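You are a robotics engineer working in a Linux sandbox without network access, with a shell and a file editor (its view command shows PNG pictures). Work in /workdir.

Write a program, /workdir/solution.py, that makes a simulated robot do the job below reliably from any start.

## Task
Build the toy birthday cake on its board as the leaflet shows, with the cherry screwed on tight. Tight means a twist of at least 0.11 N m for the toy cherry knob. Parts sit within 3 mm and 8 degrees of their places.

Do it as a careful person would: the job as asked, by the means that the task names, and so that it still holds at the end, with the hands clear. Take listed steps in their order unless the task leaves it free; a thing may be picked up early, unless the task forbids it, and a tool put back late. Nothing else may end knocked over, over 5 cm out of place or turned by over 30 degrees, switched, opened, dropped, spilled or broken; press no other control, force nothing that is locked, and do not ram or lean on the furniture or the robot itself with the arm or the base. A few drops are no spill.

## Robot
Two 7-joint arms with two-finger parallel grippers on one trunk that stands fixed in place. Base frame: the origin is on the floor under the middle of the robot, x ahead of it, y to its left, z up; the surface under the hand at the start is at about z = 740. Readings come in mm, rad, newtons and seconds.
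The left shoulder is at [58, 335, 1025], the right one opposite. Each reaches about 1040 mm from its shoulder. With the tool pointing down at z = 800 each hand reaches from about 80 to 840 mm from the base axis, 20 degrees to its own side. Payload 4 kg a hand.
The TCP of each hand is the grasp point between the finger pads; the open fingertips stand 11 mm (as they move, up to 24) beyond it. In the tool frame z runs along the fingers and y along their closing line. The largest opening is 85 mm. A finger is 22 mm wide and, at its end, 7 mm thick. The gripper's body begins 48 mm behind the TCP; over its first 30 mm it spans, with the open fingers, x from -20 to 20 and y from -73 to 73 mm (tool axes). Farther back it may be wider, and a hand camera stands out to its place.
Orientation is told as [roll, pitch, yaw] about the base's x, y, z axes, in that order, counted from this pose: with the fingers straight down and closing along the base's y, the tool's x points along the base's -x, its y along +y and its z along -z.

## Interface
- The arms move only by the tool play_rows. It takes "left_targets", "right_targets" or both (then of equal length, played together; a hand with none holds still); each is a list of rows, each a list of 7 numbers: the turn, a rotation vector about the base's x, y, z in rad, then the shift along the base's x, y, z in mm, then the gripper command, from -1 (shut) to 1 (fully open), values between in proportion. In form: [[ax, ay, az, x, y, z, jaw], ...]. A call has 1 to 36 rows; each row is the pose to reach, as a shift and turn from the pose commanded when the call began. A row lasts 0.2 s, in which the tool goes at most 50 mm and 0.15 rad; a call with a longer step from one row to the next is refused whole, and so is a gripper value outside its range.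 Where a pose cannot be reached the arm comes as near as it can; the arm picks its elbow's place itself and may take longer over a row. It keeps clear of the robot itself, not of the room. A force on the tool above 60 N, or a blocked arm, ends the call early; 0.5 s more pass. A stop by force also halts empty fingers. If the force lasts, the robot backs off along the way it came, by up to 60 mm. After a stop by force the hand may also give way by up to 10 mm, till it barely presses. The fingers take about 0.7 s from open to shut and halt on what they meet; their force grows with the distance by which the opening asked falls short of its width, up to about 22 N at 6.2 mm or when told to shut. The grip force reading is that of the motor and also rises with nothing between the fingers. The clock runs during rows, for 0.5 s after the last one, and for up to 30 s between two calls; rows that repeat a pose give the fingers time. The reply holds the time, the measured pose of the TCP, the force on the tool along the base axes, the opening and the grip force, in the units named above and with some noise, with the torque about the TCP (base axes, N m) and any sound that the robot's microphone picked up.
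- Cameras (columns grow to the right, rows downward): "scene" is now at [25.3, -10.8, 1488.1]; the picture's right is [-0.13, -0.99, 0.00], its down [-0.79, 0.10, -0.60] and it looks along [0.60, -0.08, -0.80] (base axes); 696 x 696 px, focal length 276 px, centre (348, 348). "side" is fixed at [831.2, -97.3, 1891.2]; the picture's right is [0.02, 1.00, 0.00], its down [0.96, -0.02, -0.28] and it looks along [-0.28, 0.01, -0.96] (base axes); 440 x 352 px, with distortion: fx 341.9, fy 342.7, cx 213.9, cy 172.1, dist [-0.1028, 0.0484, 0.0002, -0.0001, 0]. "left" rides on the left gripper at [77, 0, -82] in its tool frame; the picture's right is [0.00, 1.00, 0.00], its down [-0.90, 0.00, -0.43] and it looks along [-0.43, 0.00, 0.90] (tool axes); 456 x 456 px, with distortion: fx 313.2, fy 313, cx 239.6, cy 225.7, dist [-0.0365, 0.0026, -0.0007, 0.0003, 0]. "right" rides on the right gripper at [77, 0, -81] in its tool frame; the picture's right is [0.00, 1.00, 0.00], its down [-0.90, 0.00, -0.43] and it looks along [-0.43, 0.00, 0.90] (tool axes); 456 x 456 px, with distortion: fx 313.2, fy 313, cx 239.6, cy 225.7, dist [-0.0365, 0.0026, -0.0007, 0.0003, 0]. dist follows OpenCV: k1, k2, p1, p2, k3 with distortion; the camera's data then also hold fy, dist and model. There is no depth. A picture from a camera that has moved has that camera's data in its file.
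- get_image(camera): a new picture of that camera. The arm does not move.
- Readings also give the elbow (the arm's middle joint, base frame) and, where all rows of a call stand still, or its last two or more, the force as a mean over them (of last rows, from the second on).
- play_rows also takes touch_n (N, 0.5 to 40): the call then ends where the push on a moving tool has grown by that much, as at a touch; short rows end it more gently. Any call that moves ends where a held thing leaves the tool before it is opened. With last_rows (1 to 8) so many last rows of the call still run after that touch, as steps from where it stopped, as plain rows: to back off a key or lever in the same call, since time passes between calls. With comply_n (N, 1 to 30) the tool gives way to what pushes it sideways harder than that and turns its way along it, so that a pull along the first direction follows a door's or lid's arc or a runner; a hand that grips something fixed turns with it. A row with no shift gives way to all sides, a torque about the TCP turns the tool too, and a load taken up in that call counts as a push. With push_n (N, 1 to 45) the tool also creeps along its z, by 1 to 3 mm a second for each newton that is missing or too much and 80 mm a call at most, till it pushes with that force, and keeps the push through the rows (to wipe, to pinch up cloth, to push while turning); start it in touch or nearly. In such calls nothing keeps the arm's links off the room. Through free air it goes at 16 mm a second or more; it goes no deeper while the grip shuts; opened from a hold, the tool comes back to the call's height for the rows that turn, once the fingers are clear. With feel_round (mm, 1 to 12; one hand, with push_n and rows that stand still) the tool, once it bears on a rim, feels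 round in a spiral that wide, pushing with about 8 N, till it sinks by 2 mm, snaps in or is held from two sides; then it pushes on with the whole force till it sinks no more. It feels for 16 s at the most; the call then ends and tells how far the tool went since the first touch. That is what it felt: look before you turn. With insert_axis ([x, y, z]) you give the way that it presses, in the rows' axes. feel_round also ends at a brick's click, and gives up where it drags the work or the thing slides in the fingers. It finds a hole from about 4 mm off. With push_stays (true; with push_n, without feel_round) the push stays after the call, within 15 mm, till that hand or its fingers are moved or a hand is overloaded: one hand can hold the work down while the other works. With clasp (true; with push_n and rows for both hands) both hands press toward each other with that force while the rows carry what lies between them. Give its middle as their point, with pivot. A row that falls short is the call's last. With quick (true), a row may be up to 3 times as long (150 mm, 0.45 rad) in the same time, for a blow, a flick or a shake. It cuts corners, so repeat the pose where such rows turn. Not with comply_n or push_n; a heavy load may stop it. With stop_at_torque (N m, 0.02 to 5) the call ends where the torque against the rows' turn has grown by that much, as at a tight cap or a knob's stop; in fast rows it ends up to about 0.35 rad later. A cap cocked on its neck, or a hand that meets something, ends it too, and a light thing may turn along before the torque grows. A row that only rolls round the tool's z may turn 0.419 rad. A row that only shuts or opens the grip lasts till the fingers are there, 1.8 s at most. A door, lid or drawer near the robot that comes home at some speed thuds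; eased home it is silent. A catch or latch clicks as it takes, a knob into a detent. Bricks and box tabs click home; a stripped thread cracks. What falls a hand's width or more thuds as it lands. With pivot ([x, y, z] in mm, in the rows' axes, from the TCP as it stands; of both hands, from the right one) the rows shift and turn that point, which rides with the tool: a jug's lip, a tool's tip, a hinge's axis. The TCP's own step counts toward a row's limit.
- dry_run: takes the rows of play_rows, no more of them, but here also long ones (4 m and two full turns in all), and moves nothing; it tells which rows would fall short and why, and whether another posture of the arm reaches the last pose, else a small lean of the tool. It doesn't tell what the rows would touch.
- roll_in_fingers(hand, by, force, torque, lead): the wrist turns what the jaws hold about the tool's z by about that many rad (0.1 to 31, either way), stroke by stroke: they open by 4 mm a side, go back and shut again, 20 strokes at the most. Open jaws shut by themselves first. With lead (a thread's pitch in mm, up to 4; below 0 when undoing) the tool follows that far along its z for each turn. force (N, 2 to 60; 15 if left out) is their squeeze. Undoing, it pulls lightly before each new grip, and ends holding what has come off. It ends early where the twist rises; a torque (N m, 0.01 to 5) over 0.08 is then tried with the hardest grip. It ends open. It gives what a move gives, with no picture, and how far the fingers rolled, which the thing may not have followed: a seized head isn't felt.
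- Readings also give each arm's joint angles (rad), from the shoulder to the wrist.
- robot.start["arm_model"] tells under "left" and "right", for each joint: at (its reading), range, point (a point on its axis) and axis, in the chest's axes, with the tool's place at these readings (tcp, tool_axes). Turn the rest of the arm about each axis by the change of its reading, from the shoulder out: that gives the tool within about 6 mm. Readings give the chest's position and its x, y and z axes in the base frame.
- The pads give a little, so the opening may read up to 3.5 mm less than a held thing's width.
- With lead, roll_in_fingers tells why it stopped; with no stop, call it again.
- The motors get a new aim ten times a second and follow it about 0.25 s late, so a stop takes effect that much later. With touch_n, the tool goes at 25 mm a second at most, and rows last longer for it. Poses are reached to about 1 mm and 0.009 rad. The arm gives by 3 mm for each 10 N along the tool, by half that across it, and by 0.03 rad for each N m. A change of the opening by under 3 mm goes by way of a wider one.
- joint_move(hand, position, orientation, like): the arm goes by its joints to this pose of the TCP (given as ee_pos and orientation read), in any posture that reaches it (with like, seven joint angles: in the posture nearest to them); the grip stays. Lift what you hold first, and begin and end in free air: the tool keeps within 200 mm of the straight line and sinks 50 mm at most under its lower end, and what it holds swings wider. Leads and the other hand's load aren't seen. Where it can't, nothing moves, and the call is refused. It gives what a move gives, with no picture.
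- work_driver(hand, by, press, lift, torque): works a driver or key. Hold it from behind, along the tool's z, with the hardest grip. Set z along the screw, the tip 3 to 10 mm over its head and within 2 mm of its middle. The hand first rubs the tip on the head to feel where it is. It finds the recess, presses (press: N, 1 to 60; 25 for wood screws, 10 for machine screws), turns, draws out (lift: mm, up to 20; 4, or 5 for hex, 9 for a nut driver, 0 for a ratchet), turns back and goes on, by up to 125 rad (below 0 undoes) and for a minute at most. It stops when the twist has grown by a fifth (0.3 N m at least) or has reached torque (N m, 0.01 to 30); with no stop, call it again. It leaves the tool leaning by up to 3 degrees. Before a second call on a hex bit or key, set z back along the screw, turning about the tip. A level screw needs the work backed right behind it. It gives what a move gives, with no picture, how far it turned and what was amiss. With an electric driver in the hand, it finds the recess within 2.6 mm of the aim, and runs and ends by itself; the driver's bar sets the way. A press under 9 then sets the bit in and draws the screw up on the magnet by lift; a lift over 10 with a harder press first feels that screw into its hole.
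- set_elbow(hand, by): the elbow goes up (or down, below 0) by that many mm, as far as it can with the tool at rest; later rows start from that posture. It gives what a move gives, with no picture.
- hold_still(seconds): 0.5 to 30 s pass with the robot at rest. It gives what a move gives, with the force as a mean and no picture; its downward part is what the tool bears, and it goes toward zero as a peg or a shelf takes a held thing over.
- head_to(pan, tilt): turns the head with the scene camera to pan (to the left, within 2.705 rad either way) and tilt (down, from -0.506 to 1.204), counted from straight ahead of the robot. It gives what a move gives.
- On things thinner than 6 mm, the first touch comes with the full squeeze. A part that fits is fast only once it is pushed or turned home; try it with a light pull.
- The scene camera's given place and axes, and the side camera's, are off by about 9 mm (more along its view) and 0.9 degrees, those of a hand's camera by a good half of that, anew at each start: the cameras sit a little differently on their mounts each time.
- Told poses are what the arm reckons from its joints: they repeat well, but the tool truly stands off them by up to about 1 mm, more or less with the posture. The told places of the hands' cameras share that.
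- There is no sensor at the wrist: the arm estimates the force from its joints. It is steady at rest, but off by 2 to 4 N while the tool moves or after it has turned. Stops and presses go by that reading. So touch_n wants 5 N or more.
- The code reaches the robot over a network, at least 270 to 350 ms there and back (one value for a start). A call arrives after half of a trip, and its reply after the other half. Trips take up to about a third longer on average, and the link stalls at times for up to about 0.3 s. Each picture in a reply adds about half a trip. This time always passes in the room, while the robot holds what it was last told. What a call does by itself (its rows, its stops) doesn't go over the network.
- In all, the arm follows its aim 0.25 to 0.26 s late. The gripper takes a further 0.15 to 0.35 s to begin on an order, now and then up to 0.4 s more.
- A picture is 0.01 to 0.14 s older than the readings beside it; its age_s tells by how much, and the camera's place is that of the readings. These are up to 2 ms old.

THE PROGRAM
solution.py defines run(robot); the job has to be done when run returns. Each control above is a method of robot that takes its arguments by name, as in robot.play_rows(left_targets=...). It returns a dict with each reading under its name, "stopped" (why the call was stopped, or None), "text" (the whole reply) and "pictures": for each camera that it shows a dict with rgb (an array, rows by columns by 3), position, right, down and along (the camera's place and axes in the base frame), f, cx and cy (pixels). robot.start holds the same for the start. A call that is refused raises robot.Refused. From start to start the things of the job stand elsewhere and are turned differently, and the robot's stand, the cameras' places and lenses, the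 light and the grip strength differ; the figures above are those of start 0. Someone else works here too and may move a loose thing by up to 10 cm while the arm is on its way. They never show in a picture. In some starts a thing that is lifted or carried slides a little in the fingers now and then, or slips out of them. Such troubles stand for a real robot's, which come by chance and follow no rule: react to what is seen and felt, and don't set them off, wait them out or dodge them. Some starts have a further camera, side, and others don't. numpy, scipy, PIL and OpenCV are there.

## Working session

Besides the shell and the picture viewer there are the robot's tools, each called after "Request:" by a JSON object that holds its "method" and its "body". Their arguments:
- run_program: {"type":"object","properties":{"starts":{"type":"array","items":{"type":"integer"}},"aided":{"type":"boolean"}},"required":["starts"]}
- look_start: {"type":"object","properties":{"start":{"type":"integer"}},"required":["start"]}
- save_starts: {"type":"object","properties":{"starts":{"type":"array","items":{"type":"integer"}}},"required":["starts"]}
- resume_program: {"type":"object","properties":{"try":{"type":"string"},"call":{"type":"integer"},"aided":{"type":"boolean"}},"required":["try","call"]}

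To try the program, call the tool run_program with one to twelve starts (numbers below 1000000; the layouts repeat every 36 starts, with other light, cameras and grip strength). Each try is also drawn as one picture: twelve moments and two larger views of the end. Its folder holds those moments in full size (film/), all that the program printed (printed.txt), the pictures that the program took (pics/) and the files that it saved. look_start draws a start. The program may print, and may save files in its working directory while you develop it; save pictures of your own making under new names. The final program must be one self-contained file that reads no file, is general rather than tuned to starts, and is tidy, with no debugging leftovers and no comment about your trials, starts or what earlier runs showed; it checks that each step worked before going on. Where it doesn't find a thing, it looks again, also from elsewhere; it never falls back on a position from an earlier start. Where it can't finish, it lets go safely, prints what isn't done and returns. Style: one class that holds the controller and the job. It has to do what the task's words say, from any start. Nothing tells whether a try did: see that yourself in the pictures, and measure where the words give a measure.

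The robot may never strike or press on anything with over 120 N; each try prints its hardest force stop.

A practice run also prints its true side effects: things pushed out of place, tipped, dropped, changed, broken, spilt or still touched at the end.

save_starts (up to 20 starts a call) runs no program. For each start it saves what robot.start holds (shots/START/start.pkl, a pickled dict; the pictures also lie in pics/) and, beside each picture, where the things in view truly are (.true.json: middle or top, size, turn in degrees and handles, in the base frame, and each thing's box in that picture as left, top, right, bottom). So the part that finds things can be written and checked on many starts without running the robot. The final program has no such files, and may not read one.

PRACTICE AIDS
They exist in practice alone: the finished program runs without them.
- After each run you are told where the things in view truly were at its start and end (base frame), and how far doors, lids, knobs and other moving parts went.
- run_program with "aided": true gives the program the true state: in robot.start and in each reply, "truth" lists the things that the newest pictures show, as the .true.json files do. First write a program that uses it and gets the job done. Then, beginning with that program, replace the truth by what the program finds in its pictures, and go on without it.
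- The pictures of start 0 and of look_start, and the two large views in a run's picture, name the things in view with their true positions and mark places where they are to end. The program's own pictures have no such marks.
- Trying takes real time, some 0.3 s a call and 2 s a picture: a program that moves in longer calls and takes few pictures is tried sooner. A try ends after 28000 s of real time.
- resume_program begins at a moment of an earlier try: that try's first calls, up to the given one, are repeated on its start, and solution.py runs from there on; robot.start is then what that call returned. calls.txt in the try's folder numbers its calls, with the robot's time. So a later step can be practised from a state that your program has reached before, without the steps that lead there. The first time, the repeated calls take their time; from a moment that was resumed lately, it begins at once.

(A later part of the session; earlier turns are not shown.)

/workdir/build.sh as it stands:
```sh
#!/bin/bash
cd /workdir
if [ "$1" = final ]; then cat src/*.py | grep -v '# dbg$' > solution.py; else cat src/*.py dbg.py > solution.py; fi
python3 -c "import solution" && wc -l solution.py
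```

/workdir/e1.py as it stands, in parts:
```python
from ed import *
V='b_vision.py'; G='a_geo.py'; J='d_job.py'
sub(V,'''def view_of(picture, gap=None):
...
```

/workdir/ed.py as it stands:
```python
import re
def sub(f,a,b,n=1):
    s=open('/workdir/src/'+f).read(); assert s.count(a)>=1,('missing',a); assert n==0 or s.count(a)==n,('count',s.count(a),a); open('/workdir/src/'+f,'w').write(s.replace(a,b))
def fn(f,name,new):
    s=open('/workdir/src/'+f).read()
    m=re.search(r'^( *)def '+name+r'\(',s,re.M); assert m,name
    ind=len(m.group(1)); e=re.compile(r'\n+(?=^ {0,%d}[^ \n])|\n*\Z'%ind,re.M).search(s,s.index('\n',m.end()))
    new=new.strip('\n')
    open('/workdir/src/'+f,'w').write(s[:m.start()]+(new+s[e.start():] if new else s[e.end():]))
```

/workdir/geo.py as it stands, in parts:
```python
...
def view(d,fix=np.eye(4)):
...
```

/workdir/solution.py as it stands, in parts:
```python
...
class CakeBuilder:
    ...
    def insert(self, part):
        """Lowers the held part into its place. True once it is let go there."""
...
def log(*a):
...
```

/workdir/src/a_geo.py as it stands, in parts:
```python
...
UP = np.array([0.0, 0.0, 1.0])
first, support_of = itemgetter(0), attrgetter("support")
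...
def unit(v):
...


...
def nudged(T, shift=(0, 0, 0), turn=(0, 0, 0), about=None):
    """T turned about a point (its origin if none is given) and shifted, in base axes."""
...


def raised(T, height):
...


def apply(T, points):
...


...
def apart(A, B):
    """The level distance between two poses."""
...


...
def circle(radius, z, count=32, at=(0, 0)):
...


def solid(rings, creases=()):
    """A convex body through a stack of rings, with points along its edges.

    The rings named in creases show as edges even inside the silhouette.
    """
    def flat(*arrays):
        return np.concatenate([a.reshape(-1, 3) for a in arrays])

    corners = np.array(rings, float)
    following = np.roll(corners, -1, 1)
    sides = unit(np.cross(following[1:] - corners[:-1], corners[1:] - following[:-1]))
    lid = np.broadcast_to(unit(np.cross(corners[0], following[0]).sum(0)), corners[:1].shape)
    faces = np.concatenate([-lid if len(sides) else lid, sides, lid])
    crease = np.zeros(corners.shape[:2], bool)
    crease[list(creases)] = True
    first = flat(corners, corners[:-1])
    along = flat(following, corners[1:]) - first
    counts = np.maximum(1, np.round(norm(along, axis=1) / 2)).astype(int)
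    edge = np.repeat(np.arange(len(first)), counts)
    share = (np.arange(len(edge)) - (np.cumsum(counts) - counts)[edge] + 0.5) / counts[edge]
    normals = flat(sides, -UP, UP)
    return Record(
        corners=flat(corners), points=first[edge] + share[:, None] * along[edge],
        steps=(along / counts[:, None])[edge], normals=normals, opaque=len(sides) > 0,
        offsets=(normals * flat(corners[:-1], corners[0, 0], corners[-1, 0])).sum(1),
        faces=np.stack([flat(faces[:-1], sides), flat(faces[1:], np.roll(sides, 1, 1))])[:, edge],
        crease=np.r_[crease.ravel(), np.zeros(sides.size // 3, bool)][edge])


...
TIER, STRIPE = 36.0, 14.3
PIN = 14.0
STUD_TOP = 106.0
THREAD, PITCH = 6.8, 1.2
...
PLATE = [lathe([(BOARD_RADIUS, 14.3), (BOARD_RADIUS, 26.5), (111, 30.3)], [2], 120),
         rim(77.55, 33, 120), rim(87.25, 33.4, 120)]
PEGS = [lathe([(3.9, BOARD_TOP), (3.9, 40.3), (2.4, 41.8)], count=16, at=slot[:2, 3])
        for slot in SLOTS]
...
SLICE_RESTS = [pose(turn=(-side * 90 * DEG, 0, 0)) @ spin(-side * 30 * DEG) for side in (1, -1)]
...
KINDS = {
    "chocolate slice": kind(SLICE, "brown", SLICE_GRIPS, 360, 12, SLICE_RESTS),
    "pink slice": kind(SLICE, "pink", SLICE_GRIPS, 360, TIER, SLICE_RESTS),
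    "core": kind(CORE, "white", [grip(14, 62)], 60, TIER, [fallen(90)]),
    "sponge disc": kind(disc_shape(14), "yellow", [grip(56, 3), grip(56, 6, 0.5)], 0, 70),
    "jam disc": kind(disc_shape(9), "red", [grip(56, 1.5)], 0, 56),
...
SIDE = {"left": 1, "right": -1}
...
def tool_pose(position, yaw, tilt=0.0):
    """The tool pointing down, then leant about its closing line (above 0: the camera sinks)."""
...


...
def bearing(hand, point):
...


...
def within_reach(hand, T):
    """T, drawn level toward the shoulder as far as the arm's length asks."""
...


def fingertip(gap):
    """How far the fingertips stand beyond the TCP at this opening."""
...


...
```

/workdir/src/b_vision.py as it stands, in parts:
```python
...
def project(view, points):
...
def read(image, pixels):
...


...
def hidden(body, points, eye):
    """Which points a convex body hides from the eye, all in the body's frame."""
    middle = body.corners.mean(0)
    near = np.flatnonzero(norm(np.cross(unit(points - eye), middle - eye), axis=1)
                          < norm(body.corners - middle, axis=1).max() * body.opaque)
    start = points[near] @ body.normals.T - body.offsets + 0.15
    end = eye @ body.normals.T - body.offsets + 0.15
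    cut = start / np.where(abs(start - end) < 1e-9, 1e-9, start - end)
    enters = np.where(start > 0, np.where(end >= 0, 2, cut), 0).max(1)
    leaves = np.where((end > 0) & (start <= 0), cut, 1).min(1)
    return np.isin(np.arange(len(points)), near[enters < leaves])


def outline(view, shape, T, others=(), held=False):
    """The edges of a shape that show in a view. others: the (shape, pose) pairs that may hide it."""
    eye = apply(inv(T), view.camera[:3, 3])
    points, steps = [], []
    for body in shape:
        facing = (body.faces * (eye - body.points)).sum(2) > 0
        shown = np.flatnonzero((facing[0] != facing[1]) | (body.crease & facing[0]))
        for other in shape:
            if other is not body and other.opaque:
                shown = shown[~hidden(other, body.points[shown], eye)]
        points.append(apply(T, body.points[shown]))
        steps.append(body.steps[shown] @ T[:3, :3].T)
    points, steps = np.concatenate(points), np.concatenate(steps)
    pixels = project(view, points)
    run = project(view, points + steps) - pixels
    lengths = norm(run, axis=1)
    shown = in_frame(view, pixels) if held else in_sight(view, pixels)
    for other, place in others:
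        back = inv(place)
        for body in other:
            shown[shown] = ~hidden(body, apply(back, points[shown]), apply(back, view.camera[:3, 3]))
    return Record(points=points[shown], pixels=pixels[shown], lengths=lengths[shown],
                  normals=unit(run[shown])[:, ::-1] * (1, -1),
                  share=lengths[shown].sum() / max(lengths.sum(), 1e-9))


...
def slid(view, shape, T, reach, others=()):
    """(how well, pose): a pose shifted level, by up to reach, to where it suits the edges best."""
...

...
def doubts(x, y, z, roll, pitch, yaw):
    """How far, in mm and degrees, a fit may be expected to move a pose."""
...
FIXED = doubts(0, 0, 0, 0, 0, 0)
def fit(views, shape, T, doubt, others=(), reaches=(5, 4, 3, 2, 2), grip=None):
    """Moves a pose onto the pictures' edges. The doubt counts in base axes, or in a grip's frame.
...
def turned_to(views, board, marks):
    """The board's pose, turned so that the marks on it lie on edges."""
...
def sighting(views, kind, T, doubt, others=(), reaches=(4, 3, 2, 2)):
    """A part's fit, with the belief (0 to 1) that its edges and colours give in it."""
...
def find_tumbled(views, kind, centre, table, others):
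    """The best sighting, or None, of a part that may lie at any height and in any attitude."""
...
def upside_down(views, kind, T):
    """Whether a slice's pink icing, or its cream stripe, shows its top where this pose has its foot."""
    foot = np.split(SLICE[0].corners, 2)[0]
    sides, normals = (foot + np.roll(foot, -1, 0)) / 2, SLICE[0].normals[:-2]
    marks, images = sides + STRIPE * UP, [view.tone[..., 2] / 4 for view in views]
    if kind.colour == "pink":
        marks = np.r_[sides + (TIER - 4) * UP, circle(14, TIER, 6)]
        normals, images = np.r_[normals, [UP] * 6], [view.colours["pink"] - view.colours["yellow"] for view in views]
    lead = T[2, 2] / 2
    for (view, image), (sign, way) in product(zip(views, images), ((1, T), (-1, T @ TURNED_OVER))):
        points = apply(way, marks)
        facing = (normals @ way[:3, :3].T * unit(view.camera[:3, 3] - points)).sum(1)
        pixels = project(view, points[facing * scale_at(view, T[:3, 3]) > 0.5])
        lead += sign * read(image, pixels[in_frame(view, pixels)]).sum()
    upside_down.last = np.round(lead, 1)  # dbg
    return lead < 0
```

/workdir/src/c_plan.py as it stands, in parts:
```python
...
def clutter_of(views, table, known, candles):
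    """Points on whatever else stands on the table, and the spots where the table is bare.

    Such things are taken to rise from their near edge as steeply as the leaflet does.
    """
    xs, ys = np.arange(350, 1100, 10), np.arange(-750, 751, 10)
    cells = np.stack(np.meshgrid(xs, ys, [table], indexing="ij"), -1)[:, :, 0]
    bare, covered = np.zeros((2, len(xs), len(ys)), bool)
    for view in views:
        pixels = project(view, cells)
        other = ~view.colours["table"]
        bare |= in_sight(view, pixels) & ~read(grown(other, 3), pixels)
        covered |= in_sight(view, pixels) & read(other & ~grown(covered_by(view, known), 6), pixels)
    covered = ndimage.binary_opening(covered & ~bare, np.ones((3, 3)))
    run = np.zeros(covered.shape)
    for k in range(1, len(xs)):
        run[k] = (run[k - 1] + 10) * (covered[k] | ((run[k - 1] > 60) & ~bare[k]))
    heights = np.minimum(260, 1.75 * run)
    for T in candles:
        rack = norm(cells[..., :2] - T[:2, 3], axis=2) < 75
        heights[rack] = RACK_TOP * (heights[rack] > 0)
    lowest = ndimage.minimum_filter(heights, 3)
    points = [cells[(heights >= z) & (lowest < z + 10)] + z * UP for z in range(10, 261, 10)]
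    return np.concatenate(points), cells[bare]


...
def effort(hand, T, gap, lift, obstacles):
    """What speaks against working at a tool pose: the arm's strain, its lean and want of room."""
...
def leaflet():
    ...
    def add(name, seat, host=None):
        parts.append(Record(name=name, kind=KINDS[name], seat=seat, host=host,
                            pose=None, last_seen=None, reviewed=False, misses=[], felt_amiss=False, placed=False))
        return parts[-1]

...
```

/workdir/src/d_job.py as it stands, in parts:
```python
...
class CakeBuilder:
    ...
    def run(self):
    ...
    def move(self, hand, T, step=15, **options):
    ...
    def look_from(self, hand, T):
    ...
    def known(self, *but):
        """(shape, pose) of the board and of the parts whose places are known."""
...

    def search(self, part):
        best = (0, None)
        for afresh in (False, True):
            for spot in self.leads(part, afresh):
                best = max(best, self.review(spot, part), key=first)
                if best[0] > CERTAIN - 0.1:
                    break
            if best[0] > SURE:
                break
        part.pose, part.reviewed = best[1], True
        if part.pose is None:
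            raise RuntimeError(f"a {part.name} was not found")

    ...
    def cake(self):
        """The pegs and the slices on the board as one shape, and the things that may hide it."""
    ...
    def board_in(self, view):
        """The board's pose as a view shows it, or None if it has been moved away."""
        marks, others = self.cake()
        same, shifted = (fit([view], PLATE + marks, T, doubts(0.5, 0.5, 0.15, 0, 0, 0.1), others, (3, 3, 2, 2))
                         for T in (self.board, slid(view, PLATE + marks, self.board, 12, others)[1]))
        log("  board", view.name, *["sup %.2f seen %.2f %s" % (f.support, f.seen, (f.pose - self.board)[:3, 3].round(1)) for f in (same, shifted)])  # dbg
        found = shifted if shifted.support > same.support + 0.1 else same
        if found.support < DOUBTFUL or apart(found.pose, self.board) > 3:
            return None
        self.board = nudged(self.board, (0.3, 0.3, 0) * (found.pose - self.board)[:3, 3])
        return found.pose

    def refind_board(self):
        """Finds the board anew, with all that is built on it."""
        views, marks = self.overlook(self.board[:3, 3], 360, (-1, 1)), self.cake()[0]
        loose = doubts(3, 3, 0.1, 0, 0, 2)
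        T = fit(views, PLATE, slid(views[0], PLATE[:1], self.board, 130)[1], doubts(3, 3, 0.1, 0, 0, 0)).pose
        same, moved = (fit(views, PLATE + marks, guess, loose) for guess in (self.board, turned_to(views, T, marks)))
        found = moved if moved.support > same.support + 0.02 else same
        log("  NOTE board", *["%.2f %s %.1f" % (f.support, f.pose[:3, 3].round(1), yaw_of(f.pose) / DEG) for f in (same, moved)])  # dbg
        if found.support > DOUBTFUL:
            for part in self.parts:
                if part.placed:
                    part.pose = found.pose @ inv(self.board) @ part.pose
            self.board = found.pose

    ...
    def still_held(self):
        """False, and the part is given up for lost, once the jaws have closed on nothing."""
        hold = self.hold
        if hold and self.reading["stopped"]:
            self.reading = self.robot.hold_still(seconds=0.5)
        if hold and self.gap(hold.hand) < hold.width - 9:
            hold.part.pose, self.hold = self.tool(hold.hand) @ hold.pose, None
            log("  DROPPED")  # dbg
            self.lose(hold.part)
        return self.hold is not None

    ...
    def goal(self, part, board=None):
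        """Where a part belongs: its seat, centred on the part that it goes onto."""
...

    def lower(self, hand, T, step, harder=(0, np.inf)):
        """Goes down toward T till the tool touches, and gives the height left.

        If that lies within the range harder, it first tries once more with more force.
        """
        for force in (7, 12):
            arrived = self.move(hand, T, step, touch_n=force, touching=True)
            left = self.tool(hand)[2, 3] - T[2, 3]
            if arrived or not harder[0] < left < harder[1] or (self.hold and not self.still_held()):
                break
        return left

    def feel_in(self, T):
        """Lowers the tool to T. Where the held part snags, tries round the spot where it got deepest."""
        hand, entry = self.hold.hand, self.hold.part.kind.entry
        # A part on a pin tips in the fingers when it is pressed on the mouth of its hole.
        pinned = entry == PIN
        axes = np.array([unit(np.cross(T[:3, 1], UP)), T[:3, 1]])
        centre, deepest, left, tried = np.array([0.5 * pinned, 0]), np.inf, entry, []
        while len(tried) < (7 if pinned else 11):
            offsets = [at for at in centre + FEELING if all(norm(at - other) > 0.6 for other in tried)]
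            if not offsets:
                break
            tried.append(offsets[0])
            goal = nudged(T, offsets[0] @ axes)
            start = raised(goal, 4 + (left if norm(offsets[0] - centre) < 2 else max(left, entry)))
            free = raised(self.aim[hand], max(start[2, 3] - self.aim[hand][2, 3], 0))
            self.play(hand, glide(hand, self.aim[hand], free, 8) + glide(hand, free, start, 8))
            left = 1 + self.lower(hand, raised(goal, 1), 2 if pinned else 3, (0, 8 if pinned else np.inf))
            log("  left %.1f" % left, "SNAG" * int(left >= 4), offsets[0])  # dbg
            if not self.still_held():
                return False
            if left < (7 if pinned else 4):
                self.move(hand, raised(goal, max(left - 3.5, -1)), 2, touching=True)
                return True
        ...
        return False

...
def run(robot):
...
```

```bash
cd /workdir; cat > /tmp/e.py <<'EOF'
import sys; sys.path.insert(0,'/workdir')
from ed import *
# names that shadowed one another
sub('a_geo.py','''    first = flat(corners, corners[:-1])
    along = flat(following, corners[1:]) - first
''','''    starts = flat(corners, corners[:-1])
    along = flat(following, corners[1:]) - starts
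''')
sub('a_geo.py','np.arange(len(first))','np.arange(len(starts))')
sub('a_geo.py','points=first[edge]','points=starts[edge]')
sub('b_vision.py','''    near = np.flatnonzero(norm(np.cross(unit(points - eye), middle - eye), axis=1)
                          < norm(body.corners - middle, axis=1).max() * body.opaque)
    start = points[near] @''','''    close = np.flatnonzero(norm(np.cross(unit(points - eye), middle - eye), axis=1)
                           < norm(body.corners - middle, axis=1).max() * body.opaque)
    start = points[close] @''')
sub('b_vision.py','near[enters < leaves]','close[enters < leaves]')
import re
s=open('/workdir/src/a_geo.py').read()
s=re.sub(r'\bkind\(','new_kind(',s); s=re.sub(r'\bgrip\(','pinch(',s)
open('/workdir/src/a_geo.py','w').write(s)
EOF
python3 /tmp/e.py; ./build.sh final; awk 'length>104{print FILENAME": "FNR": "length}' solution.py | wc -l;  awk 'length>110{print FNR": "$0}' solution.py; python3 -m pyflakes solution.py 2>&1 | head; python3 - <<'EOF'
import ast,re,collections
src=open('/workdir/solution.py').read(); t=ast.parse(src)
names=[]
for n in ast.walk(t):
    if isinstance(n,ast.FunctionDef): names.append(n.name)
for n in t.body:
    if isinstance(n,ast.Assign):
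        for x in ast.walk(n.targets[0]):
            if isinstance(x,ast.Name): names.append(x.id)
    if isinstance(n,(ast.Import,ast.ImportFrom)):
        names+=[a.asname or a.name for a in n.names]
for n in set(names):
    c=len(re.findall(r'\b'+n+r'\b',src))
    if c<2: print('unused',n)
# unused args/locals
for f in ast.walk(t):
    if isinstance(f,ast.FunctionDef):
        st={x.id for x in ast.walk(f) if isinstance(x,ast.Name) and isinstance(x.ctx,ast.Store)}|{a.arg for a in f.args.args}
        ld={x.id for x in ast.walk(f) if isinstance(x,ast.Name) and isinstance(x.ctx,ast.Load)}
        u=st-ld-{'_','self'}
        if u: print(f.name,'unused',u)
        top={n.name for n in t.body if isinstance(n,ast.FunctionDef)}|{'first','support_of'}
        sh=st&top
        if sh: print(f.name,'shadows',sh)
EOF
```

```text
1698 solution.py
32
850:         normals, images = np.r_[normals, [UP] * 6], [view.colours["pink"] - view.colours["yellow"] for view in views]
974:                             pose=None, last_seen=None, reviewed=False, misses=[], felt_amiss=False, placed=False))
1223:             views.append(self.look_from(hand, min(ways, key=lambda T: max(apart(T, within_reach(hand, T)), 40))))
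1249:             ranked.append((1.1 * sighting(views, kind, part.pose, FIXED, self.known(part), (2,)).likeness, part.pose))
1251:             found = find_tumbled(views, kind, spot, self.table, self.known(part) + [(PLATE + PEGS, self.board)])
1313:         same, shifted = (fit([view], PLATE + marks, T, doubts(0.5, 0.5, 0.15, 0, 0, 0.1), others, (3, 3, 2, 2))
1326:         same, moved = (fit(views, PLATE + marks, guess, loose) for guess in (self.board, turned_to(views, T, marks)))
1456:         slipped = max((fit([view], shape, start, doubts(0.5, 0.3, 3, 0, 3, 1), grip=grip) for start in starts),
1514:             self.move(hand, raised(self.aim[hand], -min(2.5, self.aim[hand][2, 3] - T[2, 3])), 2, touching=True)
1649:             ways.append((effort(hand, T, 0, 30, obstacles) + 0.15 * abs(roll) + (hand != self.working), hand, T))
1660:         over = {hand: tool_pose(apply(goal, (4.5 + fingertip(width)) * UP), bearing(hand, goal[:3, 3]) + np.pi)
python3.13: No module named pyflakes
unused __init__
outline shadows {'run'}
clutter_of shadows {'run'}
```

```bash
cd /workdir; ls runs | tail -15; d=$(ls -d runs/024*29); ls $d | grep -v jpg; sed -n 40,46p $d/calls.txt | cut -c1-250; cat $d/printed.txt | head; cat ev.sh; df -h /workdir | tail -1
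```

```text
023_start27
023_start28
023_start29
024_start13
024_start18
024_start20
024_start22
024_start28
024_start29
024_start30
024_start31
024_start32
024_start33
024_start34
024_start35
calls.txt
film
film.png
fits.pkl
log.txt
pics
printed.txt
solution.py
states.pkl
40 104.2 s play_rows
41 106.8 s play_rows
42 108.5 s play_rows
43 108.9 s get_image
44 112.4 s play_rows
45 114.1 s play_rows
46 114.5 s get_image
The cake is built and the cherry is tight.
#!/bin/bash
# notable events of runs
for d in runs/$1*; do echo "## $d $(tail -1 $d/printed.txt | cut -c1-60)"; awk '/^=====/{p=$2" "$NF; next} /SNAG|SLIPPED|LOST|MISSED|RELAY|heard|astray False|NONE|out of reach|NOTE|force stop/{ if(p){print " "p; p=""}; l=$0; sub(/^ +\. /,"  ",l); sub(/ e \[.*f [0-9.]+/,"",l); print substr(l,1,150)}' $d/log.txt | awk '/SNAG/{s=s" "$2; next} {if(s){print "  SNAG"s; s=""}; print} END{if(s)print "  SNAG"s}'; done
/dev/vda        252G  3.4G   78G   5% /
```

```bash
cd /workdir; cat > /tmp/e.py <<'EOF'
import sys; sys.path.insert(0,'/workdir')
from ed import *
sub('b_vision.py','''    run = project(view, points + steps) - pixels
    lengths = norm(run, axis=1)''','''    strokes = project(view, points + steps) - pixels
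    lengths = norm(strokes, axis=1)''')
sub('b_vision.py','unit(run[shown])','unit(strokes[shown])')
sub('c_plan.py','''    run = np.zeros(covered.shape)
    for k in range(1, len(xs)):
        run[k] = (run[k - 1] + 10) * (covered[k] | ((run[k - 1] > 60) & ~bare[k]))
    heights = np.minimum(260, 1.75 * run)''','''    depth = np.zeros(covered.shape)
    for k in range(1, len(xs)):
        depth[k] = (depth[k - 1] + 10) * (covered[k] | ((depth[k - 1] > 60) & ~bare[k]))
    heights = np.minimum(260, 1.75 * depth)''')
sub('b_vision.py','''        marks = np.r_[sides + (TIER - 4) * UP, circle(14, TIER, 6)]
        normals, images = np.r_[normals, [UP] * 6], [view.colours["pink"] - view.colours["yellow"] for view in views]
''','''        marks, normals = np.r_[sides + (TIER - 4) * UP, circle(14, TIER, 6)], np.r_[normals, [UP] * 6]
        images = [view.colours["pink"] - view.colours["yellow"] for view in views]
''')
sub('c_plan.py','''        parts.append(Record(name=name, kind=KINDS[name], seat=seat, host=host,
                            pose=None, last_seen=None, reviewed=False, misses=[], felt_amiss=False, placed=False))
''','''        parts.append(Record(name=name, kind=KINDS[name], seat=seat, host=host, pose=None, last_seen=None,
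                            reviewed=False, misses=[], felt_amiss=False, placed=False))
''')
sub('d_job.py','''            views.append(self.look_from(hand, min(ways, key=lambda T: max(apart(T, within_reach(hand, T)), 40))))
''','''            steepest = min(ways, key=lambda T: max(apart(T, within_reach(hand, T)), 40))
            views.append(self.look_from(hand, steepest))
''')
sub('d_job.py','''            ranked.append((1.1 * sighting(views, kind, part.pose, FIXED, self.known(part), (2,)).likeness, part.pose))
''','''            resting = sighting(views, kind, part.pose, FIXED, self.known(part), (2,))
            ranked.append((1.1 * resting.likeness, part.pose))
''')
sub('d_job.py','''            found = find_tumbled(views, kind, spot, self.table, self.known(part) + [(PLATE + PEGS, self.board)])
''','''            others = self.known(part) + [(PLATE + PEGS, self.board)]
            found = find_tumbled(views, kind, spot, self.table, others)
''')
sub('d_job.py','''        marks, others = self.cake()
        same, shifted = (fit([view], PLATE + marks, T, doubts(0.5, 0.5, 0.15, 0, 0, 0.1), others, (3, 3, 2, 2))
''','''        marks, others = self.cake()
        doubt = doubts(0.5, 0.5, 0.15, 0, 0, 0.1)
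        same, shifted = (fit([view], PLATE + marks, T, doubt, others, (3, 3, 2, 2))
''')
sub('d_job.py','''        loose = doubts(3, 3, 0.1, 0, 0, 2)
        T = fit(views, PLATE, slid(views[0], PLATE[:1], self.board, 130)[1], doubts(3, 3, 0.1, 0, 0, 0)).pose
        same, moved = (fit(views, PLATE + marks, guess, loose) for guess in (self.board, turned_to(views, T, marks)))
''','''        _, T = slid(views[0], PLATE[:1], self.board, 130)
        T = fit(views, PLATE, T, doubts(3, 3, 0.1, 0, 0, 0)).pose
        same, moved = (fit(views, PLATE + marks, guess, doubts(3, 3, 0.1, 0, 0, 2))
                       for guess in (self.board, turned_to(views, T, marks)))
''')
sub('d_job.py','''        slipped = max((fit([view], shape, start, doubts(0.5, 0.3, 3, 0, 3, 1), grip=grip) for start in starts),
                      key=support_of)
''','''        slipped = max((fit([view], shape, start, doubts(0.5, 0.3, 3, 0, 3, 1), grip=grip)
                       for start in starts), key=support_of)
''')
sub('d_job.py','''            self.move(hand, raised(self.aim[hand], -min(2.5, self.aim[hand][2, 3] - T[2, 3])), 2, touching=True)
''','''            left = self.aim[hand][2, 3] - T[2, 3]
            self.move(hand, raised(self.aim[hand], -min(left, 2.5)), 2, touching=True)
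''')
sub('d_job.py','''            ways.append((effort(hand, T, 0, 30, obstacles) + 0.15 * abs(roll) + (hand != self.working), hand, T))
''','''            cost = effort(hand, T, 0, 30, obstacles) + 0.15 * abs(roll) + (hand != self.working)
            ways.append((cost, hand, T))
''')
sub('d_job.py','''        over = {hand: tool_pose(apply(goal, (4.5 + fingertip(width)) * UP), bearing(hand, goal[:3, 3]) + np.pi)
                for hand in SIDE}
''','''        place = apply(goal, (4.5 + fingertip(width)) * UP)
        over = {hand: tool_pose(place, bearing(hand, place) + np.pi) for hand in SIDE}
''')
# lead-in
sub('d_job.py','''    def feel_in(self, T):
''','''    def lead_in(self, T):
        """Lowers a slice between its neighbours, a little outward where the gap is wider, to over its peg.

        Gives the height left.
        """
        hand, wide = self.hold.hand, nudged(T, 4 * self.goal(self.hold.part)[:3, 0])
        self.move(hand, raised(wide, TIER + 4), 8)
        return PEG + 2 + self.lower(hand, raised(wide, PEG + 2), 3, (0, 0))

    def feel_in(self, T):
''')
sub('d_job.py','''        centre, deepest, left, tried = np.array([0.5 * pinned, 0]), np.inf, entry, []
''','''        left = self.lead_in(T) if self.hold.part.kind is KINDS["pink slice"] else entry
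        centre, deepest, tried = np.array([0.5 * pinned, 0]), np.inf, []
''')
sub('d_job.py','def lower(self, hand, T, step, harder=(0, np.inf)):','def lower(self, hand, T, step, harder):')
sub('a_geo.py','PIN = 14.0\n','PEG, PIN = 12.0, 14.0\n')
sub('a_geo.py','SLICE_GRIPS, 360, 12, SLICE_RESTS','SLICE_GRIPS, 360, PEG, SLICE_RESTS')
# reports
sub('d_job.py','''            log("  DROPPED")  # dbg
''','''            print(f"A {hold.part.name} slipped out of the fingers.")
            log("  DROPPED")  # dbg
''')
sub('d_job.py','''    def search(self, part):
        best = (0, None)
''','''    def search(self, part):
        """Finds a part that is not where it was thought to be."""
        print(f"Looking for a {part.name}.")
        best = (0, None)
''')
EOF
python3 /tmp/e.py; ./build.sh final; awk 'length>110{print FNR": "$0}' solution.py; grep -n "#" solution.py | grep -v -- "-----"
```

```text
1718 solution.py
203:# Let go at this lean, the cherry rocks upright by itself.
228:# Offsets across and along the closing line at which a part that snags is tried in turn.
239:# The views of the left half of the table: x and y looked at, the tool's yaw and tilt, the distance.
1049:            # Rows count from the pose last commanded, which the readings tell only with some scatter.
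1386:            # A part that stands on its pin falls over easily.
1471:            # One view of a ball does not tell a slide downward from one sideways.
1604:        # A part on a pin tips in the fingers when it is pressed on the mouth of its hole.
```

```bash
cd /workdir; cp -r src old/src_025; cp solution.py old/final_025.py
```

```text
(no output)
```

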